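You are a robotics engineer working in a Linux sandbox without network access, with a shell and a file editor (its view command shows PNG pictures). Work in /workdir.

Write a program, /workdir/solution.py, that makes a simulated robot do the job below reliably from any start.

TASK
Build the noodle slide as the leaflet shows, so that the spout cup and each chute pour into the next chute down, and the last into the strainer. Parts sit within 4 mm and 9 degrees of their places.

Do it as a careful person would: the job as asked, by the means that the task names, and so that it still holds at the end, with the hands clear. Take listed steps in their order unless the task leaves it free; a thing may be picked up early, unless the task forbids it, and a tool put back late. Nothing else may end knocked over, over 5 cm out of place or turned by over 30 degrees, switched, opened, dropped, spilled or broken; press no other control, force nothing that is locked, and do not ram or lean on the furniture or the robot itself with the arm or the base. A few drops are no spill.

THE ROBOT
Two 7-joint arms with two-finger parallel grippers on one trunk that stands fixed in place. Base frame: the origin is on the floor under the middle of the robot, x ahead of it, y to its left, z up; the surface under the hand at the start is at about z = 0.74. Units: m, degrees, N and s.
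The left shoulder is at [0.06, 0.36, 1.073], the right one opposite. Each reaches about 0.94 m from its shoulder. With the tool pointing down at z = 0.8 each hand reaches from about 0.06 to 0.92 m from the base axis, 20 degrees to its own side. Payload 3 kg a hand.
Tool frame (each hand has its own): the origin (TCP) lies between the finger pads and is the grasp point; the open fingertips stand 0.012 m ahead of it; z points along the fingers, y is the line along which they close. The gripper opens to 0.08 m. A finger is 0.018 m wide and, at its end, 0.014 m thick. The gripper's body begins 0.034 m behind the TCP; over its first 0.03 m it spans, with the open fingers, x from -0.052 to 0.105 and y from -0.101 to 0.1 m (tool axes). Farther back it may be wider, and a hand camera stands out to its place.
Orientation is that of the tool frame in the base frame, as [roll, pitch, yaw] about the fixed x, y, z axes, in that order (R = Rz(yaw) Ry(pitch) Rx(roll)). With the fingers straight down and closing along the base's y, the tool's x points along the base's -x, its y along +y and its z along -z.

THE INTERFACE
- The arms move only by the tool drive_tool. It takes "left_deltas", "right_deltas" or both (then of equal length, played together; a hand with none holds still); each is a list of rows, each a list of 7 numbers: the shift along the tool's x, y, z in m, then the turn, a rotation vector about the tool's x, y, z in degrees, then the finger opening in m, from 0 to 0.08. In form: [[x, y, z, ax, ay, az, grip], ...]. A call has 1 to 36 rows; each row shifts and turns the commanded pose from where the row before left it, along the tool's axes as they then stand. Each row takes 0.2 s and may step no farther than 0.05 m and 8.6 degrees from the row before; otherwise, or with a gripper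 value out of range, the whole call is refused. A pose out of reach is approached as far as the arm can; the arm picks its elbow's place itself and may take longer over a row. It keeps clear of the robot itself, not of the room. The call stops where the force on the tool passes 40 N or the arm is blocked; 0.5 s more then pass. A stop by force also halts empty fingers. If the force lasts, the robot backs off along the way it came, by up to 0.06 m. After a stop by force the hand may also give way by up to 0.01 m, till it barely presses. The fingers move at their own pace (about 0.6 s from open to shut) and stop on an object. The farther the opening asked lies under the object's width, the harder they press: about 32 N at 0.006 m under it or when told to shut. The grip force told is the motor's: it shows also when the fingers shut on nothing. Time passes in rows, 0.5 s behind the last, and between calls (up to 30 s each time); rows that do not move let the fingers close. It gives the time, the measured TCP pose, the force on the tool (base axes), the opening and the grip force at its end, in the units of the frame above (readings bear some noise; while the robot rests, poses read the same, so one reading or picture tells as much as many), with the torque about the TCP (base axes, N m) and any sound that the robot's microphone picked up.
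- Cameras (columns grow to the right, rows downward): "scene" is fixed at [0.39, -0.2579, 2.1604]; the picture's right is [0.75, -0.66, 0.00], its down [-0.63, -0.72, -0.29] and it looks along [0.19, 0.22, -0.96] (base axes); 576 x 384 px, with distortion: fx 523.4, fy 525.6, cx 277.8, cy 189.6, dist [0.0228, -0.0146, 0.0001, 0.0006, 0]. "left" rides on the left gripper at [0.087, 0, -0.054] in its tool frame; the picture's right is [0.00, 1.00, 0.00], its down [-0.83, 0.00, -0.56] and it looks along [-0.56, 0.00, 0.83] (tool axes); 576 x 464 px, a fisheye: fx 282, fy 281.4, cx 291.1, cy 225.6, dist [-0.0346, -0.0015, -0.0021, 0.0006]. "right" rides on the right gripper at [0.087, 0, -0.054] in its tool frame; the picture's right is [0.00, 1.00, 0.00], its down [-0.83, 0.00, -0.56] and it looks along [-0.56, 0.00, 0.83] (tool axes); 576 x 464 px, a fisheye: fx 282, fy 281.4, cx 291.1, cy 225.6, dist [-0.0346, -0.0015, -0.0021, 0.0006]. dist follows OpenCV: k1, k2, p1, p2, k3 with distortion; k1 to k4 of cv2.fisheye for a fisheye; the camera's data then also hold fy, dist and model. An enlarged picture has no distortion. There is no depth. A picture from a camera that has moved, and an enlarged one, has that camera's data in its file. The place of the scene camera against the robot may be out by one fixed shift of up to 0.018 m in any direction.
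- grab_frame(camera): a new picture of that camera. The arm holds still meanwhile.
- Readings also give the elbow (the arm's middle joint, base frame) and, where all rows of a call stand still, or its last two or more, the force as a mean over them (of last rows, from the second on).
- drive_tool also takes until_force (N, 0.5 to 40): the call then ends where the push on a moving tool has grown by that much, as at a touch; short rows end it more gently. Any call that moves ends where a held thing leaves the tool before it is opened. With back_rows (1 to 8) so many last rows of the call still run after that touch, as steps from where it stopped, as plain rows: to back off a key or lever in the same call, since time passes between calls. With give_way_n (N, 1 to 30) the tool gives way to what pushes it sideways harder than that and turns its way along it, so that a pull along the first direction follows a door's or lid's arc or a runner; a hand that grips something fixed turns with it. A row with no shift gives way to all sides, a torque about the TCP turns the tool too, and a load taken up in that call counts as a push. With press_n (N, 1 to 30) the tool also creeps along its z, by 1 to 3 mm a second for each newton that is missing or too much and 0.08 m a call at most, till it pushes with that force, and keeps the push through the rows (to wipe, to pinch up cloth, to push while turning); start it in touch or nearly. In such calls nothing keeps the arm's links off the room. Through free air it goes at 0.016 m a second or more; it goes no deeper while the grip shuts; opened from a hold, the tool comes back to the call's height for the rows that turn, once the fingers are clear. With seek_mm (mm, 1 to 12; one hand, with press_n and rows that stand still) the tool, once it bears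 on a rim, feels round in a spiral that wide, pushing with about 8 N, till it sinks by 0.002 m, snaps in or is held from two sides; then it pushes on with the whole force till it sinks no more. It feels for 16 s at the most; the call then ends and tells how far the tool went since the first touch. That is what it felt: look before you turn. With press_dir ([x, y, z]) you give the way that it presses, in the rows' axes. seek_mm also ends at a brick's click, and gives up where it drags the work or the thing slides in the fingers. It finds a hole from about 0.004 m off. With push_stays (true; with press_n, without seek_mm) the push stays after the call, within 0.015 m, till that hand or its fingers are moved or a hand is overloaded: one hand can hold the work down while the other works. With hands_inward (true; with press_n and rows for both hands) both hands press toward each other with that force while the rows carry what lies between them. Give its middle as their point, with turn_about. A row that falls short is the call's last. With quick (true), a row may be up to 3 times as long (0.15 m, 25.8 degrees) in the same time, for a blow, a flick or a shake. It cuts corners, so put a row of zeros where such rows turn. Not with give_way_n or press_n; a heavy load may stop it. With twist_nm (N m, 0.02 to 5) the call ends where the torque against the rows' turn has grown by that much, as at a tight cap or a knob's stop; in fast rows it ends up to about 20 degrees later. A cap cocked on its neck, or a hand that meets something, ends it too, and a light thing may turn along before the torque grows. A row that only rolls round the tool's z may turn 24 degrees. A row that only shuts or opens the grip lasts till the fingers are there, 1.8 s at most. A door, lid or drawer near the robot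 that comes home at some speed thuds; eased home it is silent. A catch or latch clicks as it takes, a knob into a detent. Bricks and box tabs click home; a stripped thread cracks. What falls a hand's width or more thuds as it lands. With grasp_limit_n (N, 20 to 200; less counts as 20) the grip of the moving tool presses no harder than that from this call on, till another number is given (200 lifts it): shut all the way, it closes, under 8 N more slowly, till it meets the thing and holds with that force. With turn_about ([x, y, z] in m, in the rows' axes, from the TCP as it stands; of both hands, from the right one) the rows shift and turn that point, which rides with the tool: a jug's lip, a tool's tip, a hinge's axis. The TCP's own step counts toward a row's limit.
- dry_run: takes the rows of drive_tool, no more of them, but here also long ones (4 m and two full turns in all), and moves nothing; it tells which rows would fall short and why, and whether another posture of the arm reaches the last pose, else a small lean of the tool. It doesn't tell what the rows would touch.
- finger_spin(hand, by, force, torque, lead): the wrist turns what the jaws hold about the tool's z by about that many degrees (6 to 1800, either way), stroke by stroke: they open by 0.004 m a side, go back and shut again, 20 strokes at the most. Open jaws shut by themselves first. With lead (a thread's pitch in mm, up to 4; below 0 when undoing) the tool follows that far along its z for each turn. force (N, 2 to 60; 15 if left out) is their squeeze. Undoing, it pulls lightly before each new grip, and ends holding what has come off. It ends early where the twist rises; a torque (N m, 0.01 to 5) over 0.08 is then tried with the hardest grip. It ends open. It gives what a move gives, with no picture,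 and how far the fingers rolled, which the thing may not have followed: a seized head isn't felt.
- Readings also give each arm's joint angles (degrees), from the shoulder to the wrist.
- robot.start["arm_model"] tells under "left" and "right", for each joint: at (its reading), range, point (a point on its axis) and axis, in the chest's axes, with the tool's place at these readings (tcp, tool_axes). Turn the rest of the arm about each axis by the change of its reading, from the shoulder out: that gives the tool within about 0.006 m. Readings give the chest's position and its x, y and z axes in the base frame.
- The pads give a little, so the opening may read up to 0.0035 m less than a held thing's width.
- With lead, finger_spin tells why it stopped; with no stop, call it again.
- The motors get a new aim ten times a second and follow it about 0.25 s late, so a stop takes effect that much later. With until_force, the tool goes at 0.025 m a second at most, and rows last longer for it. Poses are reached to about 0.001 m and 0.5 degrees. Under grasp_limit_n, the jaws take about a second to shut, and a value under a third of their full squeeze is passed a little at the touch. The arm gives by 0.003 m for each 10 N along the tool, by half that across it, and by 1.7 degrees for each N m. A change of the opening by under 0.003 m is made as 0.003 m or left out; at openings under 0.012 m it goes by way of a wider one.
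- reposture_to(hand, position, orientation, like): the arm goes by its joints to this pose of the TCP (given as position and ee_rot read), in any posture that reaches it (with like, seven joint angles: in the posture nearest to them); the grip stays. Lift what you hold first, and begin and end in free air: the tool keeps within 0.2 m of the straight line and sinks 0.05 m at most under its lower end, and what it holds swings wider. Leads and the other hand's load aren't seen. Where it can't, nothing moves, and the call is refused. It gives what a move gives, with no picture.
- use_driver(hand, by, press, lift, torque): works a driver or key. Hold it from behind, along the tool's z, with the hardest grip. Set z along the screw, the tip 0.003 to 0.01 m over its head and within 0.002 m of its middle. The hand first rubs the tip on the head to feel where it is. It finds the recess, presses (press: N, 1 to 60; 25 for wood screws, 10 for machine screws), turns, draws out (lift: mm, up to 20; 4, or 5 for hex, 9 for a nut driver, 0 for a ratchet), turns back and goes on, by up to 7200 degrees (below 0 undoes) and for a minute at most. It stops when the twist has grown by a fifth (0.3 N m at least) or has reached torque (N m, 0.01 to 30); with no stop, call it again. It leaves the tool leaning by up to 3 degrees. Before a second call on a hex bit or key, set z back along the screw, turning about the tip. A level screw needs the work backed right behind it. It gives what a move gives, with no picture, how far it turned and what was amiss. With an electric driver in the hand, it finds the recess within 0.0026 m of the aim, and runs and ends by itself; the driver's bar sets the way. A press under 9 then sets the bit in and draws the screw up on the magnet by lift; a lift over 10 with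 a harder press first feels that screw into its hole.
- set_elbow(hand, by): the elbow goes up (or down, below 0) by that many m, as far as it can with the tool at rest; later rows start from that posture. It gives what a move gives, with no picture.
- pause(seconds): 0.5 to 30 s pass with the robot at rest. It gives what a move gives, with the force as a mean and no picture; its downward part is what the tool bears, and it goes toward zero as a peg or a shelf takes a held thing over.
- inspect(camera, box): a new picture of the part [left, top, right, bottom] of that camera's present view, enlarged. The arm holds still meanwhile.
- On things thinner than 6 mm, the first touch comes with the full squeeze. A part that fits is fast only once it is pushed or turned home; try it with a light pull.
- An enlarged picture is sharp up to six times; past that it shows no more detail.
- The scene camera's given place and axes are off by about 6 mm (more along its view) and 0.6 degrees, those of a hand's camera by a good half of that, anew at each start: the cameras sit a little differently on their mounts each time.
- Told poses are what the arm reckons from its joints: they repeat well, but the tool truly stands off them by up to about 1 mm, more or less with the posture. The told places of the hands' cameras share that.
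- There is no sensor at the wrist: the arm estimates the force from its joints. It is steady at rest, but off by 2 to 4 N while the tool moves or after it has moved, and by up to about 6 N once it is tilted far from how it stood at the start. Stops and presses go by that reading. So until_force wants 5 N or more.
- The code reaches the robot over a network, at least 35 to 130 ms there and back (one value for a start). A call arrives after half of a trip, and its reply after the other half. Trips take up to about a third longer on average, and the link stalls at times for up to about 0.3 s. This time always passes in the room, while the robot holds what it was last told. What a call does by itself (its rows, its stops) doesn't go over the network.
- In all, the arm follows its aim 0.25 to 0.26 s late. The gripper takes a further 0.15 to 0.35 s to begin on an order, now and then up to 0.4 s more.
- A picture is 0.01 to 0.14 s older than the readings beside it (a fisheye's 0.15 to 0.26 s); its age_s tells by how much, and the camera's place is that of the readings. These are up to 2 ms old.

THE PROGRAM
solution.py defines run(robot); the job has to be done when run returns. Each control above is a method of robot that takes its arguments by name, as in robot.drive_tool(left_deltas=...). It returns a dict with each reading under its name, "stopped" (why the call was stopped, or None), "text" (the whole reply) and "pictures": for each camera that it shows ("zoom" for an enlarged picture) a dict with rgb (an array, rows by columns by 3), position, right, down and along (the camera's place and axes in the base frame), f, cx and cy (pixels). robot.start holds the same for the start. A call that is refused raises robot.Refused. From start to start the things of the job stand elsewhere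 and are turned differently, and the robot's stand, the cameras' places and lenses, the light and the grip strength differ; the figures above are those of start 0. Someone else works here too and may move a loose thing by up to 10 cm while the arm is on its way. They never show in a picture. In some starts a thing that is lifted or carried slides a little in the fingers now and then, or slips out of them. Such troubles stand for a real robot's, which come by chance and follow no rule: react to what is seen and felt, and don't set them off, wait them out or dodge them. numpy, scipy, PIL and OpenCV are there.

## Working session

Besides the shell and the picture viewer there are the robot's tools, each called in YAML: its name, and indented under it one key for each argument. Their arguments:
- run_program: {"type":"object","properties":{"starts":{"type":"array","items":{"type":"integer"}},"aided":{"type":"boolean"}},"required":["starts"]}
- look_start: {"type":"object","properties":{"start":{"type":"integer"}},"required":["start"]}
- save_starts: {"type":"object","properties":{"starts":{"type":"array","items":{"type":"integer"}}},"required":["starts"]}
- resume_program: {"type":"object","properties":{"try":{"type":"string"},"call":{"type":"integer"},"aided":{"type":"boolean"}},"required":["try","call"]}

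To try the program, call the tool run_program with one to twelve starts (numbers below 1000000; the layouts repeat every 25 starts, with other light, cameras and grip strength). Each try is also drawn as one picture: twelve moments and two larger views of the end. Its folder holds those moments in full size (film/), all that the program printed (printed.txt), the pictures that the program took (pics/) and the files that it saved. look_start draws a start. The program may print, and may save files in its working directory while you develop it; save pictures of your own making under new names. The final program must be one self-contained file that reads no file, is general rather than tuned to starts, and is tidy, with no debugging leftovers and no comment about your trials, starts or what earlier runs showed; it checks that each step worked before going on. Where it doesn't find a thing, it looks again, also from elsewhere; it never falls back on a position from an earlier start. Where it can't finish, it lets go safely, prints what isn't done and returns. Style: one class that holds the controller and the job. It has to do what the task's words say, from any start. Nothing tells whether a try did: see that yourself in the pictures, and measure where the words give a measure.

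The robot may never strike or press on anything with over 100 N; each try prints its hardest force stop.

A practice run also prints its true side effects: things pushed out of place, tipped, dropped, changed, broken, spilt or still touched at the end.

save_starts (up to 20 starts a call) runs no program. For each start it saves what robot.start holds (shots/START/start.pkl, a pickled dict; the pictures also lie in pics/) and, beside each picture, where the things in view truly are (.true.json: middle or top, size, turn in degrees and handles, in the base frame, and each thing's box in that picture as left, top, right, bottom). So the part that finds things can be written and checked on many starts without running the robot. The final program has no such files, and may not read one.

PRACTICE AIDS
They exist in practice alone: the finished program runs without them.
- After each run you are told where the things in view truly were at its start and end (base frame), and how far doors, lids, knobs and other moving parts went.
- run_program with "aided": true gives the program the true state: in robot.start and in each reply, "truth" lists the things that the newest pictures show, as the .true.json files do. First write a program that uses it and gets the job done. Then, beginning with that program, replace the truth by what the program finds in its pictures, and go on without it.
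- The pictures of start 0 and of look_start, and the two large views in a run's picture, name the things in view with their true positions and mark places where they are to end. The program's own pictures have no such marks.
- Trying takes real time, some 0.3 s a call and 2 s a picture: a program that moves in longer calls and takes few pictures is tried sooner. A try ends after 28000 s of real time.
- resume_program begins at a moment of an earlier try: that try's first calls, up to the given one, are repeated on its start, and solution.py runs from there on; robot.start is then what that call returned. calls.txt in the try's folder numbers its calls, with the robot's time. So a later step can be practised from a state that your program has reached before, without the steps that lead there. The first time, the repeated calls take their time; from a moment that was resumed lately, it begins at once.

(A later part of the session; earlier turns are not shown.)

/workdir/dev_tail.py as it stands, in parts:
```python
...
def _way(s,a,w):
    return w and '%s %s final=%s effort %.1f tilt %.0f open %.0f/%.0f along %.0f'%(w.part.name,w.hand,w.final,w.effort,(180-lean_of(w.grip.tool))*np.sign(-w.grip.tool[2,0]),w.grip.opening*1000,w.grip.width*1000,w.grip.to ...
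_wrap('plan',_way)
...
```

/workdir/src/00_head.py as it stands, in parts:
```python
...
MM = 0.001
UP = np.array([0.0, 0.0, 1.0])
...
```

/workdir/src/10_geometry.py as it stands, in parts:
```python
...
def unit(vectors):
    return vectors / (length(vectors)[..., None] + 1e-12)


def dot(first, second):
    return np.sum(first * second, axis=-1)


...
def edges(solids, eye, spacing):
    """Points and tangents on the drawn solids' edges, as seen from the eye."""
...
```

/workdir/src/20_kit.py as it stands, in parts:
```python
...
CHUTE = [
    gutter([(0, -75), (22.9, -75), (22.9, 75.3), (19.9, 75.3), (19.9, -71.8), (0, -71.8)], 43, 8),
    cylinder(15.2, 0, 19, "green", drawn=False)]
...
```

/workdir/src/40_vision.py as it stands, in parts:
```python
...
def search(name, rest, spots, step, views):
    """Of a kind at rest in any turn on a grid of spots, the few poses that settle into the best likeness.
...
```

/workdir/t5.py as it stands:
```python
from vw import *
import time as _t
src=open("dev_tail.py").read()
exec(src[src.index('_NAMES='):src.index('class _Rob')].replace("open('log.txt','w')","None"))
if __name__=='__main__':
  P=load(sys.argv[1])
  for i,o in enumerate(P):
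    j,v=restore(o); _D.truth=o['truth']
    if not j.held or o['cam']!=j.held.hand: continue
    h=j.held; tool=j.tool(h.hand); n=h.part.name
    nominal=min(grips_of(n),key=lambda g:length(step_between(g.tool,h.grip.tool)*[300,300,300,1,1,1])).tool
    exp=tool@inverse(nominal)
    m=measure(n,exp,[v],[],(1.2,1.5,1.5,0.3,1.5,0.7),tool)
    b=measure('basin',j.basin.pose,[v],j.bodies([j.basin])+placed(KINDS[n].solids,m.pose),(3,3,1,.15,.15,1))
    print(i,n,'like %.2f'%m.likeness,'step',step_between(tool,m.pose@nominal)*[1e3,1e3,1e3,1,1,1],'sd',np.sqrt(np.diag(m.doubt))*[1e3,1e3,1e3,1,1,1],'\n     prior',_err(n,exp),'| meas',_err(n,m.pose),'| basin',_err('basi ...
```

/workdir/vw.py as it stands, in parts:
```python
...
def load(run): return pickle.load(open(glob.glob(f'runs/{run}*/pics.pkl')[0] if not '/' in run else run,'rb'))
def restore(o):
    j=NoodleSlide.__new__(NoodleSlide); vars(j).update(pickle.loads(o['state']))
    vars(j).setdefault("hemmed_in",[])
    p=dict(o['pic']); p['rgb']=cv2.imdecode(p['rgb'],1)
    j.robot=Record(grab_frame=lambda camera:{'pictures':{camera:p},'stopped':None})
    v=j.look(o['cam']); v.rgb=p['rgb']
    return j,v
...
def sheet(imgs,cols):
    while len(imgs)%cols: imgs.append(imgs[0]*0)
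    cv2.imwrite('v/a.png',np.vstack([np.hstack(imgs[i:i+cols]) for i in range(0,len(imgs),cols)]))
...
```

```bash
cd /workdir && python3 - <<'E'
import glob,re
n=0
for f in sorted(glob.glob('runs/0[2-4]*/log.txt')):
    L=open(f).read().split('\n'); n+=1
    for i,l in enumerate(L):
        m=re.search(r"RAISES RuntimeError\('the (.*?) slipped",l)
        if m and not re.search('slipped',L[i-1]):
            if any('##DROP ' in x for x in L[max(0,i-4):i]): continue
            nxt=[x for x in L[i:i+120] if " find ('"+m[1] in x and 'err' in x][:1]
            print(f[5:18],m[1],re.search(r"\(\[.*?\]",nxt[0])[0]+' '+nxt[0].split('lean')[1][:10] if nxt else '?',l.split()[3])
print(n)
E
```

```text
021_start3/lo chute ? fetch
024_start22/l chute ([0.591, 0.1, 0.744]  0.0/29')) fetch
025_start22/l tallest pillar ([0.621, 0.331, 0.745]  0.0/0'))  put_aside
026_start2/lo short pillar ([0.674, 0.472, 0.745]  0.0/0'))  fetch
027_start22/l tall pillar ([0.613, 0.322, 0.745]  0.0/0'))  fetch
027_start22/l tallest pillar ([0.575, 0.311, 0.745]  0.1/0'))  fetch
029_start106/ pump ? fetch
029_start22/l short pillar ([0.679, 0.063, 0.758]  87.6/90') deliver
031_start143/ tallest pillar ([0.619, 0.463, 0.744]  0.1/0'))  fetch
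042_start246/ chute ([0.713, 0.236, 0.75]  26.0/26') fetch
046_start319/ spout cup ? fetch
048_start319/ spout cup ([0.766, -0.286, 0.77]  89.3/90') fetch
109
```

run_program:
  starts: [353,356,360,361,362,367,368,371]
  aided: true

```text
start 353: the program ran to its end; ended at 500 s after 233 calls; force stops 0; side effects: none; picture: runs/049_start353/film.png
truly, at the start (base frame, m): noodle basin middle [0.827, -0.001, 0.756], turned -9.0 degrees; shortest pillar middle [0.789, 0.465, 0.769], turned 0.0 degrees; short pillar middle [0.733, 0.465, 0.793], turned 0.0 degrees; tall pillar middle [0.677, 0.465, 0.818], turned 0.0 degrees; tallest pillar middle [0.621, 0.465, 0.836], turned 0.0 degrees; bamboo chute middle [0.703, 0.244, 0.77], turned 0.0 degrees; bamboo chute middle [0.703, 0.32, 0.77], turned 0.0 degrees; bamboo chute middle [0.703, 0.396, 0.77], turned 0.0 degrees; spout cup middle [0.853, -0.244, 0.775], turned 54.0 degrees; spout cup lid middle [0.737, -0.323, 0.756], turned 177.0 degrees; water pump middle [0.811, -0.351, 0.771], turned 150.0 degrees; noodle strainer middle [0.745, -0.246, 0.764], turned 79.0 degrees; relish dish middle [0.654, -0.237, 0.757], turned 122.0 degrees; relish dish middle [0.655, -0.313, 0.757], turned 107.0 degrees; cream tray middle [0.705, 0.35, 0.747], turned 0.0 degrees; blue tray middle [0.745, -0.268, 0.747], turned -93.0 degrees
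truly, at the end (base frame, m): noodle basin middle [0.732, 0.054, 0.756], turned 23.0 degrees; shortest pillar middle [0.796, 0.0, 0.777], turned 113.0 degrees; short pillar middle [0.812, 0.098, 0.801], turned -157.0 degrees; tall pillar middle [0.71, 0.117, 0.826], turned 23.0 degrees; tallest pillar middle [0.609, 0.074, 0.844], turned 24.0 degrees; bamboo chute middle [0.798, 0.0, 0.813], turned -157.0 degrees; bamboo chute middle [0.811, 0.099, 0.862], turned -67.0 degrees; bamboo chute middle [0.709, 0.116, 0.911], turned 23.0 degrees; spout cup middle [0.621, 0.079, 0.953], turned 25.0 degrees; spout cup lid middle [0.61, 0.074, 0.989], turned -152.0 degrees; water pump middle [0.629, 0.015, 0.779], turned -159.0 degrees; noodle strainer middle [0.705, -0.027, 0.766], turned 114.0 degrees; relish dish middle [0.693, 0.051, 0.777], turned 148.0 degrees; relish dish middle [0.758, 0.061, 0.777], turned 18.0 degrees; cream tray middle [0.699, 0.359, 0.747], turned 0.0 degrees; blue tray middle [0.745, -0.268, 0.747], turned -93.0 degrees
Trouble: the grip has to be planned anew.
Trouble: the chute isn't where it was.
Trouble: the left hand met something on its way down to the chute.
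Trouble: the grip has to be planned anew.
The noodle slide is built.
VERDICT ok

start 356: the program ran to its end; ended at 610 s after 272 calls; force stops 0; side effects: none; picture: runs/049_start356/film.png
truly, at the start (base frame, m): noodle basin middle [0.791, -0.022, 0.756], turned -167.0 degrees; shortest pillar middle [0.793, 0.407, 0.769], turned 0.0 degrees; short pillar middle [0.737, 0.407, 0.793], turned 0.0 degrees; tall pillar middle [0.681, 0.407, 0.818], turned 0.0 degrees; tallest pillar middle [0.625, 0.407, 0.836], turned 0.0 degrees; bamboo chute middle [0.708, 0.186, 0.77], turned 0.0 degrees; bamboo chute middle [0.707, 0.262, 0.77], turned 0.0 degrees; bamboo chute middle [0.707, 0.338, 0.77], turned 0.0 degrees; spout cup middle [0.934, -0.348, 0.771], turned 84.0 degrees; spout cup lid middle [0.73, -0.44, 0.756], turned -179.0 degrees; water pump middle [0.939, -0.443, 0.768], turned 55.0 degrees; noodle strainer middle [0.762, -0.36, 0.764], turned -98.0 degrees; relish dish middle [0.646, -0.307, 0.757], turned 10.0 degrees; relish dish middle [0.607, -0.447, 0.757], turned -59.0 degrees; cream tray middle [0.709, 0.292, 0.747], turned 0.0 degrees; blue tray middle [0.734, -0.385, 0.747], turned -89.0 degrees
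truly, at the end (base frame, m): noodle basin middle [0.705, -0.064, 0.756], turned 101.0 degrees; shortest pillar middle [0.772, -0.013, 0.777], turned -169.0 degrees; short pillar middle [0.68, 0.022, 0.801], turned -169.0 degrees; tall pillar middle [0.639, -0.072, 0.826], turned 11.0 degrees; tallest pillar middle [0.66, -0.18, 0.844], turned 101.0 degrees; bamboo chute middle [0.771, -0.012, 0.813], turned -79.0 degrees; bamboo chute middle [0.678, 0.022, 0.862], turned 11.0 degrees; bamboo chute middle [0.639, -0.074, 0.911], turned 101.0 degrees; spout cup middle [0.658, -0.167, 0.953], turned 100.0 degrees; spout cup lid middle [0.661, -0.18, 0.989], turned -89.0 degrees; water pump middle [0.723, -0.173, 0.779], turned 101.0 degrees; noodle strainer middle [0.779, -0.109, 0.766], turned 176.0 degrees; relish dish middle [0.701, -0.104, 0.777], turned 119.0 degrees; relish dish middle [0.705, -0.038, 0.777], turned 28.0 degrees; cream tray middle [0.709, 0.292, 0.747], turned 0.0 degrees; blue tray middle [0.734, -0.385, 0.747], turned -89.0 degrees
Trouble: the tall pillar didn't sink into its place.
The noodle slide is built.
VERDICT ok

start 360: the program ran to its end; ended at 457 s after 226 calls; force stops 0; side effects: none; picture: runs/049_start360/film.png
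truly, at the start (base frame, m): noodle basin middle [0.796, -0.132, 0.756], turned 178.0 degrees; shortest pillar middle [0.789, 0.33, 0.769], turned 1.0 degrees; short pillar middle [0.733, 0.329, 0.793], turned 1.0 degrees; tall pillar middle [0.677, 0.328, 0.818], turned 1.0 degrees; tallest pillar middle [0.621, 0.328, 0.836], turned 1.0 degrees; bamboo chute middle [0.706, 0.108, 0.77], turned 1.0 degrees; bamboo chute middle [0.705, 0.184, 0.77], turned 1.0 degrees; bamboo chute middle [0.704, 0.26, 0.77], turned 1.0 degrees; spout cup middle [0.85, -0.424, 0.775], turned 142.0 degrees; spout cup lid middle [0.728, -0.463, 0.756], turned 164.0 degrees; water pump middle [0.934, -0.513, 0.768], turned -4.0 degrees; noodle strainer middle [0.729, -0.368, 0.764], turned -101.0 degrees; relish dish middle [0.618, -0.395, 0.757], turned -170.0 degrees; relish dish middle [0.657, -0.476, 0.757], turned 76.0 degrees; cream tray middle [0.706, 0.214, 0.747], turned 1.0 degrees; blue tray middle [0.748, -0.412, 0.747], turned -106.0 degrees
truly, at the end (base frame, m): noodle basin middle [0.716, -0.093, 0.756], turned 178.0 degrees; shortest pillar middle [0.681, -0.016, 0.777], turned 178.0 degrees; short pillar middle [0.625, -0.098, 0.801], turned 178.0 degrees; tall pillar middle [0.709, -0.159, 0.826], turned 178.0 degrees; tallest pillar middle [0.818, -0.162, 0.844], turned -2.0 degrees; bamboo chute middle [0.679, -0.017, 0.813], turned -2.0 degrees; bamboo chute middle [0.626, -0.099, 0.862], turned 89.0 degrees; bamboo chute middle [0.711, -0.158, 0.911], turned 178.0 degrees; spout cup middle [0.806, -0.161, 0.953], turned 177.0 degrees; spout cup lid middle [0.819, -0.162, 0.989], turned -92.0 degrees; water pump middle [0.826, -0.101, 0.779], turned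 176.0 degrees; noodle strainer middle [0.776, -0.03, 0.766], turned -128.0 degrees; relish dish middle [0.753, -0.105, 0.777], turned 149.0 degrees; relish dish middle [0.69, -0.088, 0.777], turned -12.0 degrees; cream tray middle [0.706, 0.214, 0.747], turned 1.0 degrees; blue tray middle [0.748, -0.412, 0.747], turned -106.0 degrees
The noodle slide is built.
VERDICT ok

start 361: the program ran to its end; ended at 520 s after 248 calls; force stops 0; side effects: none; picture: runs/049_start361/film.png
truly, at the start (base frame, m): noodle basin middle [0.785, -0.08, 0.756], turned -90.0 degrees; shortest pillar middle [0.798, 0.36, 0.769], turned -3.0 degrees; short pillar middle [0.742, 0.363, 0.793], turned -3.0 degrees; tall pillar middle [0.686, 0.366, 0.818], turned -3.0 degrees; tallest pillar middle [0.63, 0.37, 0.836], turned -3.0 degrees; bamboo chute middle [0.665, 0.147, 0.77], turned -5.0 degrees; bamboo chute middle [0.704, 0.22, 0.77], turned -3.0 degrees; bamboo chute middle [0.708, 0.296, 0.77], turned -3.0 degrees; spout cup middle [0.932, -0.296, 0.771], turned 64.0 degrees; spout cup lid middle [0.74, -0.425, 0.756], turned 180.0 degrees; water pump middle [0.923, -0.463, 0.768], turned 128.0 degrees; noodle strainer middle [0.761, -0.313, 0.764], turned 35.0 degrees; relish dish middle [0.652, -0.356, 0.757], turned 52.0 degrees; relish dish middle [0.636, -0.453, 0.757], turned -117.0 degrees; cream tray middle [0.707, 0.25, 0.747], turned -3.0 degrees; blue tray middle [0.745, -0.37, 0.747], turned -90.0 degrees
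truly, at the end (base frame, m): noodle basin middle [0.682, -0.08, 0.756], turned -90.0 degrees; short pillar middle [0.69, -0.171, 0.801], turned -180.0 degrees; tall pillar middle [0.748, -0.085, 0.826], turned 180.0 degrees; tallest pillar middle [0.748, 0.025, 0.844], turned 177.0 degrees; bamboo chute middle [0.608, -0.121, 0.813], turned 91.0 degrees; bamboo chute middle [0.692, -0.171, 0.862], turned -180.0 degrees; bamboo chute middle [0.749, -0.083, 0.911], turned -90.0 degrees; spout cup middle [0.748, 0.012, 0.953], turned -89.0 degrees; spout cup lid middle [0.747, 0.025, 0.989], turned 82.0 degrees; water pump middle [0.686, 0.03, 0.779], turned 177.0 degrees; noodle strainer middle [0.617, -0.022, 0.766], turned -54.0 degrees; relish dish middle [0.693, -0.042, 0.777], turned -50.0 degrees; relish dish middle [0.678, -0.106, 0.777], turned 178.0 degrees; cream tray middle [0.707, 0.25, 0.747], turned -3.0 degrees; blue tray middle [0.745, -0.37, 0.747], turned -90.0 degrees; yellow t-shirt middle [0.935, -0.608, 0.772], its own corners (two of the hem, then the upper outer ends) [[0.929, -0.529, 0.741], [0.938, -0.602, 0.741], [0.836, -0.657, 0.741], [1.011, -0.554, 0.741]], the middle of its top edge [0.911, -0.692, 0.745], 20% lying open
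Trouble: the grip has to be planned anew.
Trouble: the chute isn't where it was.
The noodle slide is built.
VERDICT ok

start 362: the program ran to its end; ended at 368 s after 165 calls; force stops 0; side effects: none; picture: runs/049_start362/film.png
truly, at the start (base frame, m): noodle basin middle [0.752, 0.081, 0.756], turned -94.0 degrees; shortest pillar middle [0.728, 0.536, 0.769], turned 3.0 degrees; short pillar middle [0.672, 0.533, 0.793], turned 3.0 degrees; tall pillar middle [0.616, 0.529, 0.818], turned 3.0 degrees; tallest pillar middle [0.56, 0.526, 0.836], turned 3.0 degrees; bamboo chute middle [0.655, 0.31, 0.77], turned 3.0 degrees; bamboo chute middle [0.651, 0.386, 0.77], turned 3.0 degrees; bamboo chute middle [0.646, 0.462, 0.77], turned 3.0 degrees; spout cup middle [0.804, -0.179, 0.775], turned 58.0 degrees; spout cup lid middle [0.699, -0.294, 0.756], turned -176.0 degrees; water pump middle [0.796, -0.275, 0.771], turned 85.0 degrees; noodle strainer middle [0.674, -0.16, 0.764], turned -12.0 degrees; relish dish middle [0.597, -0.201, 0.757], turned -176.0 degrees; relish dish middle [0.602, -0.312, 0.757], turned -139.0 degrees; blue tray middle [0.7, -0.239, 0.747], turned -86.0 degrees; cream tray middle [0.651, 0.416, 0.747], turned 3.0 degrees
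truly, at the end (base frame, m): noodle basin middle [0.637, 0.043, 0.756], turned -94.0 degrees; shortest pillar middle [0.56, 0.01, 0.777], turned -94.0 degrees; short pillar middle [0.639, -0.048, 0.801], turned -95.0 degrees; tall pillar middle [0.703, 0.033, 0.826], turned -94.0 degrees; tallest pillar middle [0.56, 0.526, 0.836], turned 3.0 degrees; bamboo chute middle [0.56, 0.008, 0.813], turned 86.0 degrees; bamboo chute middle [0.677, 0.307, 0.767], turned -31.0 degrees; bamboo chute middle [0.641, -0.047, 0.862], turned 176.0 degrees; spout cup middle [0.804, -0.179, 0.775], turned 58.0 degrees; spout cup lid middle [0.699, -0.294, 0.756], turned -176.0 degrees; water pump middle [0.649, 0.152, 0.78], turned 172.0 degrees; noodle strainer middle [0.578, 0.105, 0.766], turned -80.0 degrees; relish dish middle [0.652, 0.08, 0.777], turned -57.0 degrees; relish dish middle [0.632, 0.018, 0.777], turned -2.0 degrees; cream tray middle [0.651, 0.416, 0.747], turned 3.0 degrees; blue tray middle [0.7, -0.239, 0.747], turned -86.0 degrees
Trouble: the chute slipped out of the fingers.
Trouble: there is no way to bring the chute to its seat.
Not done: chute, tallest pillar, spout cup, lid
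VERDICT ['chute 113mm -90/0', 'tallest pillar 411mm 7/0', 'spout cup 388mm 152/0']

start 367: the program ran to its end; ended at 406 s after 209 calls; force stops 0; side effects: none; picture: runs/049_start367/film.png
truly, at the start (base frame, m): noodle basin middle [0.778, 0.028, 0.756], turned -99.0 degrees; shortest pillar middle [0.745, 0.479, 0.769], turned -2.0 degrees; short pillar middle [0.689, 0.482, 0.793], turned -2.0 degrees; tall pillar middle [0.633, 0.484, 0.818], turned -2.0 degrees; tallest pillar middle [0.577, 0.487, 0.836], turned -2.0 degrees; bamboo chute middle [0.612, 0.273, 0.77], turned -1.0 degrees; bamboo chute middle [0.653, 0.338, 0.77], turned -2.0 degrees; bamboo chute middle [0.623, 0.413, 0.77], turned -10.0 degrees; spout cup middle [0.889, -0.229, 0.771], turned -90.0 degrees; spout cup lid middle [0.687, -0.329, 0.756], turned 179.0 degrees; water pump middle [0.805, -0.353, 0.771], turned -122.0 degrees; noodle strainer middle [0.727, -0.202, 0.764], turned 64.0 degrees; relish dish middle [0.581, -0.191, 0.757], turned -61.0 degrees; relish dish middle [0.592, -0.317, 0.757], turned 179.0 degrees; cream tray middle [0.656, 0.368, 0.747], turned -2.0 degrees; blue tray middle [0.693, -0.274, 0.747], turned -91.0 degrees
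truly, at the end (base frame, m): noodle basin middle [0.651, 0.009, 0.756], turned -99.0 degrees; shortest pillar middle [0.571, -0.017, 0.777], turned -99.0 degrees; short pillar middle [0.646, -0.081, 0.801], turned -98.0 degrees; tall pillar middle [0.715, -0.007, 0.826], turned -99.0 degrees; tallest pillar middle [0.732, 0.103, 0.844], turned -8.0 degrees; bamboo chute middle [0.571, -0.019, 0.813], turned 81.0 degrees; bamboo chute middle [0.647, -0.082, 0.862], turned 171.0 degrees; bamboo chute middle [0.715, -0.005, 0.911], turned -99.0 degrees; spout cup middle [0.731, 0.09, 0.953], turned -98.0 degrees; spout cup lid middle [0.733, 0.103, 0.989], turned 39.0 degrees; water pump middle [0.672, 0.117, 0.779], turned -98.0 degrees; noodle strainer middle [0.597, 0.076, 0.766], turned -34.0 degrees; relish dish middle [0.67, 0.044, 0.777], turned -90.0 degrees; relish dish middle [0.644, -0.016, 0.777], turned 142.0 degrees; cream tray middle [0.656, 0.368, 0.747], turned -2.0 degrees; blue tray middle [0.693, -0.274, 0.747], turned -91.0 degrees
The noodle slide is built.
VERDICT ok

start 368: the program ran to its end; ended at 472 s after 226 calls; force stops 0; side effects: none; picture: runs/049_start368/film.png
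truly, at the start (base frame, m): noodle basin middle [0.805, 0.025, 0.756], turned 167.0 degrees; shortest pillar middle [0.784, 0.456, 0.769], turned -1.0 degrees; short pillar middle [0.728, 0.457, 0.793], turned -1.0 degrees; tall pillar middle [0.672, 0.458, 0.818], turned -1.0 degrees; tallest pillar middle [0.616, 0.459, 0.836], turned -1.0 degrees; bamboo chute middle [0.694, 0.237, 0.77], turned -1.0 degrees; bamboo chute middle [0.695, 0.313, 0.77], turned -1.0 degrees; bamboo chute middle [0.697, 0.389, 0.77], turned -1.0 degrees; spout cup middle [0.94, -0.25, 0.771], turned 113.0 degrees; spout cup lid middle [0.762, -0.376, 0.756], turned 30.0 degrees; water pump middle [0.814, -0.267, 0.771], turned 70.0 degrees; noodle strainer middle [0.74, -0.275, 0.764], turned 180.0 degrees; relish dish middle [0.62, -0.246, 0.757], turned -58.0 degrees; relish dish middle [0.664, -0.394, 0.757], turned 49.0 degrees; cream tray middle [0.698, 0.343, 0.747], turned -1.0 degrees; blue tray middle [0.745, -0.32, 0.747], turned -90.0 degrees
truly, at the end (base frame, m): noodle basin middle [0.694, -0.007, 0.756], turned 102.0 degrees; shortest pillar middle [0.76, 0.045, 0.777], turned -168.0 degrees; short pillar middle [0.668, 0.079, 0.801], turned -168.0 degrees; tall pillar middle [0.628, -0.016, 0.826], turned -168.0 degrees; tallest pillar middle [0.651, -0.123, 0.844], turned -78.0 degrees; bamboo chute middle [0.76, 0.047, 0.813], turned -78.0 degrees; bamboo chute middle [0.666, 0.078, 0.862], turned 12.0 degrees; bamboo chute middle [0.628, -0.018, 0.911], turned 101.0 degrees; spout cup middle [0.648, -0.111, 0.953], turned 102.0 degrees; spout cup lid middle [0.651, -0.123, 0.989], turned 109.0 degrees; water pump middle [0.713, -0.115, 0.779], turned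 102.0 degrees; noodle strainer middle [0.768, -0.051, 0.766], turned -79.0 degrees; relish dish middle [0.691, -0.047, 0.777], turned 63.0 degrees; relish dish middle [0.693, 0.02, 0.777], turned 144.0 degrees; cream tray middle [0.698, 0.343, 0.747], turned -1.0 degrees; blue tray middle [0.745, -0.32, 0.747], turned -90.0 degrees
Trouble: the basin isn't where it was.
Trouble: the grip has to be planned anew.
The noodle slide is built.
VERDICT ok

start 371: the program ran to its end; ended at 434 s after 217 calls; force stops 0; side effects: none; picture: runs/049_start371/film.png
truly, at the start (base frame, m): noodle basin middle [0.805, 0.024, 0.756], turned -92.0 degrees; shortest pillar middle [0.789, 0.465, 0.769], turned 0.0 degrees; short pillar middle [0.733, 0.465, 0.793], turned 0.0 degrees; tall pillar middle [0.677, 0.465, 0.818], turned 0.0 degrees; tallest pillar middle [0.621, 0.465, 0.836], turned 0.0 degrees; bamboo chute middle [0.703, 0.244, 0.77], turned 0.0 degrees; bamboo chute middle [0.659, 0.324, 0.77], turned 1.0 degrees; bamboo chute middle [0.683, 0.396, 0.77], turned -171.0 degrees; spout cup middle [0.911, -0.198, 0.771], turned 107.0 degrees; spout cup lid middle [0.74, -0.325, 0.756], turned 180.0 degrees; water pump middle [0.858, -0.352, 0.771], turned 137.0 degrees; noodle strainer middle [0.769, -0.242, 0.764], turned -121.0 degrees; relish dish middle [0.669, -0.183, 0.757], turned 109.0 degrees; relish dish middle [0.645, -0.315, 0.757], turned 180.0 degrees; cream tray middle [0.705, 0.35, 0.747], turned 0.0 degrees; blue tray middle [0.745, -0.27, 0.747], turned -90.0 degrees
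truly, at the end (base frame, m): noodle basin middle [0.69, 0.003, 0.756], turned -92.0 degrees; shortest pillar middle [0.614, -0.032, 0.777], turned -92.0 degrees; short pillar middle [0.694, -0.087, 0.801], turned 178.0 degrees; tall pillar middle [0.755, -0.004, 0.826], turned 179.0 degrees; tallest pillar middle [0.76, 0.106, 0.844], turned -92.0 degrees; bamboo chute middle [0.614, -0.034, 0.813], turned 88.0 degrees; bamboo chute middle [0.696, -0.086, 0.862], turned 179.0 degrees; bamboo chute middle [0.755, -0.002, 0.911], turned -92.0 degrees; spout cup middle [0.759, 0.093, 0.953], turned -93.0 degrees; spout cup lid middle [0.76, 0.106, 0.989], turned 96.0 degrees; water pump middle [0.698, 0.113, 0.779], turned 175.0 degrees; noodle strainer middle [0.628, 0.064, 0.766], turned -117.0 degrees; relish dish middle [0.702, 0.042, 0.777], turned 22.0 degrees; relish dish middle [0.684, -0.022, 0.777], turned -164.0 degrees; cream tray middle [0.705, 0.35, 0.747], turned 0.0 degrees; blue tray middle [0.745, -0.27, 0.747], turned -90.0 degrees
The noodle slide is built.
VERDICT ok
```

```bash
cd /workdir && grep -n "slipped" -B8 -A40 runs/049_start362/log.txt | grep -v "plan None\|no way" | head -50 | cut -c1-190; echo; grep -n "!!\|RAISES\| find ('chute" runs/049_start353/log.txt | cut -c1-230
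```

```text
219- 132  264.9   429   PIC 33 left
220- 132  264.9   430     fit1 chute like 0.29 share 1.00 step [ 0.   0.2  0.1  0.  -0.  -0. ] err [-0.   0.3  0.1] yaw 0.4 lean 0.0/0
221- 132  264.9   430     exam chute like 0.29 share 1.00 step [ 0.   0.2  0.1  0.  -0.  -0. ] err [-0.   0.3  0.1] yaw 0.4 lean 0.0/0
222- 133  268.1   432   drive left 3 {'until_force': 7} [652.1 386.1 786.3] F [ 1.2 -0.7  1.8] w 0.0642 N 0.1 stop: None []  
223- 135  270.5   435  fetch w 44.5 err [-0.2  0.5 -0. ] yaw 0.6 lean 0.1/0 cpu 0.3
224- 135  270.5   435   plan chute left final=True effort 0.0 tilt -0 open 64/46 along -0 cpu 0.1
225- 136  272.8   438   !!MOVED bamboo chute [ 26. -79. -53.] to [0.677, 0.307, 0.767] yaw 3.0 -31.0 tilt 71 foot 0.727 [('right', [0.6808, -0.3911, 1.1202]), ('left', [0.6483, 0.2488, 0.865
226- 136  272.8   438   drive left 28 {} [648.3 248.8 865.5] F [0.4 1.4 0.9] w 0.0 N 28.4 stop: stopped in row 8 (left hand): the held thing left the tool; the commanded pose is now the meas
227: 137  274.8   440  deliver RAISES RuntimeError('the chute slipped out of the fingers')
228- 139  277.2   444   PIC 34 left
229- 141  281.5   449   PIC 35 left
230- 141  281.5   450      fit2 chute like 0.08 share 1.00 step [-0.9 -0.2  0.2  0.   0.   0.7] err [14.4 14.5 17.2] yaw -12.9 lean 0.0/71
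231- 141  281.5   451      fit2 chute like 0.08 share 1.00 step [-1.  -0.3  0.1  0.   0.   0.3] err [14.2 14.5 17.1] yaw -12.8 lean 0.0/71
232- 141  281.5   451      fit2 chute like 0.11 share 1.00 step [0.2 0.  0.1 0.  0.  0.2] err [-61.   -9.   17.1] yaw -143.1 lean 0.0/71
233- 141  281.5   451      fit2 chute like 0.15 share 1.00 step [-1.1  0.1 -0.2 -0.5  0.1 -0.6] err [ 6.8 17.3 20.4] yaw 163.8 lean 22.7/71
234- 141  281.5   451      fit2 chute like 0.21 share 1.00 step [-1.4  0.2  1.9  0.5  2.  -1.7] err [ 0.3 20.  31.9] yaw 164.4 lean 32.5/71
235- 141  281.5   451      fit2 chute like 0.25 share 1.00 step [-9.3  1.1 -5.3 -0.1 15.2  3.5] err [ 7.3 15.7 14. ] yaw 168.0 lean 12.6/71
236- 141  281.5   451      fit2 chute like 0.20 share 1.00 step [-0.1 -0.9 -0.2 -1.3  0.4 -0.2] err [ 6.3 15.5 25.4] yaw 166.0 lean 31.7/71
237- 141  281.5   451      fit2 chute like 0.20 share 1.00 step [-1.5 -0.7 -0.5 -0.6  0.5 -0.9] err [ 5.6 15.2 27.7] yaw 165.6 lean 34.9/71
238- 141  281.5   451      fit2 chute like 0.23 share 1.00 step [-3.9 -2.4  1.  -2.7  3.6  0.2] err [ 8.2 21.2 25. ] yaw 171.4 lean 22.5/71
239- 141  281.5   451      fit2 chute like 0.31 share 1.00 step [ -1.7  -9.2  -4.  -14.6   8.9   8.8] err [ 4.3  5.5 28.3] yaw -0.6 lean 53.4/71
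240- 141  281.5   451      fit2 chute like 0.27 share 1.00 step [ 3.  -0.3 -5.1 -3.3  4.5  3.8] err [ 7.7  8.2 25.2] yaw -1.6 lean 42.1/71
241- 141  281.5   451      fit2 chute like 0.08 share 0.98 step [-0.2  0.2  0.7 -0.1  0.4  0.4] err [-22.8  -9.4  25.6] yaw 45.1 lean 38.8/71
242- 141  281.5   451      fit2 chute like 0.01 share 0.99 step [-2.9  5.7 -0.1 -0.  -0.  -1.5] err [-26.6 -52.1  12.9] yaw -26.4 lean 0.0/71
243- 141  281.5   451      fit2 chute like 0.01 share 1.00 step [ 3.1 -8.2 -0.3  0.   0.  -2.7] err [-26.3 -48.1  12.7] yaw 152.4 lean 0.0/71
244- 141  281.5   451      fit2 chute like 0.03 share 1.00 step [ 0.6  3.8 -0.3 -0.  -0.  -5.7] err [10.3 11.1 16.7] yaw -7.3 lean 0.0/71
245- 141  281.5   451      fit2 chute like 0.03 share 1.00 step [ 1.  -6.3  0.2  0.   0.  -3. ] err [ 7.8 15.6 17.2] yaw 175.4 lean 0.0/71
246- 141  281.5   451      fit2 chute like 0.03 share 1.00 step [ 1.3  7.8  0.4 -0.  -0.  -6.7] err [ 9.5 11.4 17.4] yaw -7.2 lean 0.0/71
247- 141  281.5   451      fit2 chute like 0.02 share 1.00 step [-0.  -0.9  0.   0.   0.   0.7] err [ 2.3  7.7 17. ] yaw -179.9 lean 0.0/71
248- 141  281.5   451   find ('chute', ([0.674, 0.293, 0.755], 'err [ 4.3  5.5 28.3] yaw -0.6 lean 53.4/71')) cpu 2.1
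249- 141  281.5   451  look_for chute cpu 2.3
251- 141  281.5   454  plan chute left final=True effort 0.8 tilt -20 open 64/46 along 0 cpu 0.5
252- 143  292.6   463   PIC 36 left
253- 143  292.6   463     fit1 chute like 0.28 share 1.00 step [ 0.2  0.2  0.1 -0.  -0.  -0.6] err [0.6 0.2 0.1] yaw 0.4 lean 0.0/0
254- 143  292.6   463     exam chute like 0.28 share 1.00 step [ 0.2  0.2  0.1 -0.  -0.  -0.6] err [0.6 0.2 0.1] yaw 0.4 lean 0.0/0
255- 144  295.8   465   drive left 3 {'until_force': 7} [647.9 463.  788.6] F [-0.3 -0.3  1. ] w 0.0646 N 0.1 stop: None []  
256- 146  298.7   469  fetch w 44.5 err [-0.1  0.4  0.3] yaw 0.4 lean 0.1/0 cpu 0.4
257- 146  298.7   470   plan chute left final=True effort 0.6 tilt -20 open 64/46 along -0 cpu 0.4
258- 148  305.5   479   PIC 37 left
259- 148  305.5   480   check_held err [-0.5 -0.1  4.7] yaw 0.1 lean 3.1/3 cpu 0.1
260- 148  305.5   480     fit1 basin like 0.34 share 0.32 step [-1.3 -0.8  0.4 -0.   0.  -0. ] err [ 0.2 -0.1  0.4] yaw -0.1 lean 0.0/0
261- 148  305.5   480     fit1 short pillar like 0.04 share 0.00 step [ 0. -0.  0.  0.  0.  0.] err [ 0.6 -0.7  0. ] yaw 0.9 lean 0.0/0
262- 148  305.5   480     fit1 short pillar like 0.04 share 0.00 step [ 0. -0.  0.  0.  0.  0.] err [ 0.6 -0.7  0. ] yaw 0.9 lean 0.0/0
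263- 150  309.2   485    drive left 1 {'until_force': 6} [639.2 -47.  880.2] F [-0.5 -0.7  2.1] w 0.0445 N 35.9 stop: force []  
264- 150  309.2   485   lower twist 0 gap -0.2 err [-0.8 -0.4  0.4] yaw -0.1 lean 0.0/0 cpu 0.0
265- 152  311.2   489   PIC 38 left
266- 152  311.2   489     fit1 chute like 0.31 share 1.00 step [ 0.5 -1.7  0.   0.  -0.1 -0.2] err [-0.4 -0.1  0. ] yaw -0.4 lean 0.1/0
267- 152  311.2   489  deliver ==== open 5 cpu 1.1

33:  19   34.7    79   find ('chute', ([0.705, 0.243, 0.744], 'err [ 0.7 -0.7  0. ] yaw 0.3 lean 0.0/0')) cpu 1.7
37:  19   34.7    81   find ('chute', ([0.705, 0.319, 0.744], 'err [ 0.5 -0.7  0. ] yaw 0.2 lean 0.0/0')) cpu 1.2
41:  19   34.7    84   find ('chute', ([0.705, 0.395, 0.744], 'err [ 0.3 -0.7  0. ] yaw 0.3 lean 0.0/0')) cpu 1.2
84:  26   71.3   128    !!MOVED noodle basin [-87.  37.   0.] to [0.74, 0.036, 0.756] yaw -9.0 -10.0 tilt 0 foot 0.74 [('right', [0.5942, 0.0617, 0.7736]), ('left', [0.6792, 0.4982, 1.12])]
86:  27   78.9   136    !!MOVED noodle basin [-8. 18.  0.] to [0.732, 0.054, 0.756] yaw -10.0 23.0 tilt 0 foot 0.74 [('right', [0.5994, -0.0123, 0.7716]), ('left', [0.6792, 0.4984, 1.12])]
87:  27   78.9   136    !!MOVED shortest pillar [-6.  9.  0.] to [0.783, 0.474, 0.769] yaw 0.0 0.0 tilt 0 foot 0.744 [('right', [0.5994, -0.0123, 0.7716]), ('left', [0.6792, 0.4984, 1.12])]
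88:  27   78.9   136    !!MOVED short pillar [-6.  8.  0.] to [0.727, 0.473, 0.793] yaw 0.0 0.0 tilt 0 foot 0.744 [('right', [0.5994, -0.0123, 0.7716]), ('left', [0.6792, 0.4984, 1.12])]
89:  27   78.9   136    !!MOVED tall pillar [-6.  8.  0.] to [0.671, 0.473, 0.818] yaw 0.0 0.0 tilt 0 foot 0.744 [('right', [0.5994, -0.0123, 0.7716]), ('left', [0.6792, 0.4984, 1.12])]
90:  27   78.9   136    !!MOVED tallest pillar [-6.  8.  0.] to [0.615, 0.473, 0.836] yaw 0.0 0.0 tilt 0 foot 0.744 [('right', [0.5994, -0.0123, 0.7716]), ('left', [0.6792, 0.4984, 1.12])]
91:  27   78.9   136    !!MOVED bamboo chute [-4.  8.  0.] to [0.699, 0.252, 0.77] yaw 0.0 0.0 tilt 0 foot 0.744 [('right', [0.5994, -0.0123, 0.7716]), ('left', [0.6792, 0.4984, 1.12])]
92:  27   78.9   136    !!MOVED bamboo chute [-5.  8.  0.] to [0.698, 0.328, 0.77] yaw 0.0 0.0 tilt 0 foot 0.744 [('right', [0.5994, -0.0123, 0.7716]), ('left', [0.6792, 0.4984, 1.12])]
93:  27   78.9   136    !!MOVED bamboo chute [-5.  8.  0.] to [0.698, 0.404, 0.77] yaw 0.0 0.0 tilt 0 foot 0.744 [('right', [0.5994, -0.0123, 0.7716]), ('left', [0.6792, 0.4984, 1.12])]
94:  27   78.9   136    !!MOVED cream tray [-5.  8.  0.] to [0.7, 0.358, 0.747] yaw 0.0 0.0 tilt 0 foot 0.74 [('right', [0.5994, -0.0123, 0.7716]), ('left', [0.6792, 0.4984, 1.12])]
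178:  93  201.4   318  fetch RAISES RuntimeError('the grip has to be planned anew')
182:  96  211.2   333  fetch RAISES RuntimeError("the chute isn't where it was")
203: 100  224.8   353   find ('chute', ([0.7, 0.403, 0.744], 'err [ 1.3 -0.8  0. ] yaw 0.5 lean 0.0/0')) cpu 2.2
224: 116  266.9   414  fetch RAISES RuntimeError("the chute isn't where it was")
245: 120  277.3   428   find ('chute', ([0.7, 0.328, 0.744], 'err [ 0.5 -1.2  0. ] yaw 0.8 lean 0.0/0')) cpu 2.3
253: 125  290.9   440  fetch RAISES RuntimeError('the left hand met something on its way down to the chute')
274: 129  302.0   453   find ('chute', ([0.7, 0.252, 0.744], 'err [-0.2 -0.9  0. ] yaw 0.3 lean 0.0/0')) cpu 2.2
298: 143  332.7   487  fetch RAISES RuntimeError('the grip has to be planned anew')
335: 167  376.7   542  fetch RAISES RuntimeError('the grip has to be planned anew')
372: 191  415.2   593  fetch RAISES RuntimeError('the grip has to be planned anew')
```

```bash
cd /workdir && cat > t57.py <<'E'
from t5 import *
from scipy.spatial import ConvexHull
from scipy.optimize import minimize
pts=np.vstack([edges([Record(**{**vars(b),'drawn':True})],np.array([.1,.2,.3]),0.5*MM)[0] for b in CHUTE])
H=ConvexHull(pts); P=pts[H.vertices]
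for com in ([-0.002,0,0.022],[-0.002,0,0.028]):
  res={}
  for up in unit(np.random.default_rng(0).normal(size=(150,3))):
    r=minimize(lambda u:(com-P).dot(unit(u)).max(),up,method='Nelder-Mead',options=dict(xatol=1e-4,fatol=1e-7,initial_simplex=up+np.vstack([np.zeros(3),np.eye(3)*0.03])))
    u=unit(r.x); k=tuple((u*12).round().astype(int)); res.setdefault(k,[0,u,r.fun])[0]+=1
  for k,(n,u,h) in sorted(res.items(),key=lambda x:-x[1][0])[:8]:
    ax=np.cross(u,UP); print(n,u.round(3),'tilt %.0f'%np.degrees(np.arccos(u[2])),'h %.1f'%(h*1000),(unit(ax)*np.degrees(np.arccos(u[2]))).round(1))
  print()
P=load('049_start362'); imgs=[]
for i in (34,35):
    j,v=restore(P[i]); img=cv2.resize(v.rgb[...,::-1].copy(),None,fx=2,fy=2,interpolation=cv2.INTER_CUBIC); imgs.append(img)
sheet(imgs,2)
E
python3 t57.py
```

```text
44 [ 0.03 -0.98  0.18] tilt 79 h 19.0 [-79.3  -2.1   0. ]
31 [0.03 0.98 0.18] tilt 79 h 19.0 [79.3 -2.1  0. ]
26 [-0.14 -0.   -0.99] tilt 172 h 21.1 [ -0. 172.   0.]
25 [-0. -0.  1.] tilt 0 h 22.0 [-0.  0.  0.]
2 [-0.08  0.82 -0.57] tilt 125 h 30.9 [124.2  12.2  -0. ]
2 [-0.1   0.67 -0.74] tilt 138 h 31.0 [135.9  21.1  -0. ]
2 [-0.06  0.89 -0.46] tilt 117 h 30.0 [116.8   8.4  -0. ]
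1 [ 0.01 -1.    0.07] tilt 86 h 21.3 [-85.7  -0.9   0. ]

37 [ 0.03 -0.98  0.18] tilt 79 h 20.1 [-79.3  -2.1   0. ]
34 [0.03 0.98 0.18] tilt 79 h 20.1 [79.3 -2.1  0. ]
31 [-0.14  0.   -0.99] tilt 172 h 15.1 [  0. 172.  -0.]
10 [-0. -0.  1.] tilt 0 h 28.0 [-0.  0.  0.]
3 [ 0.99  0.   -0.14] tilt 98 h 75.1 [  0. -98.   0.]
3 [-0.99 -0.    0.14] tilt 82 h 75.2 [-0. 82.  0.]
3 [-0.08  0.82 -0.57] tilt 125 h 27.4 [124.3  12.2  -0. ]
2 [ 0.09 -0.96  0.28] tilt 74 h 22.1 [-73.8  -6.6   0. ]
```

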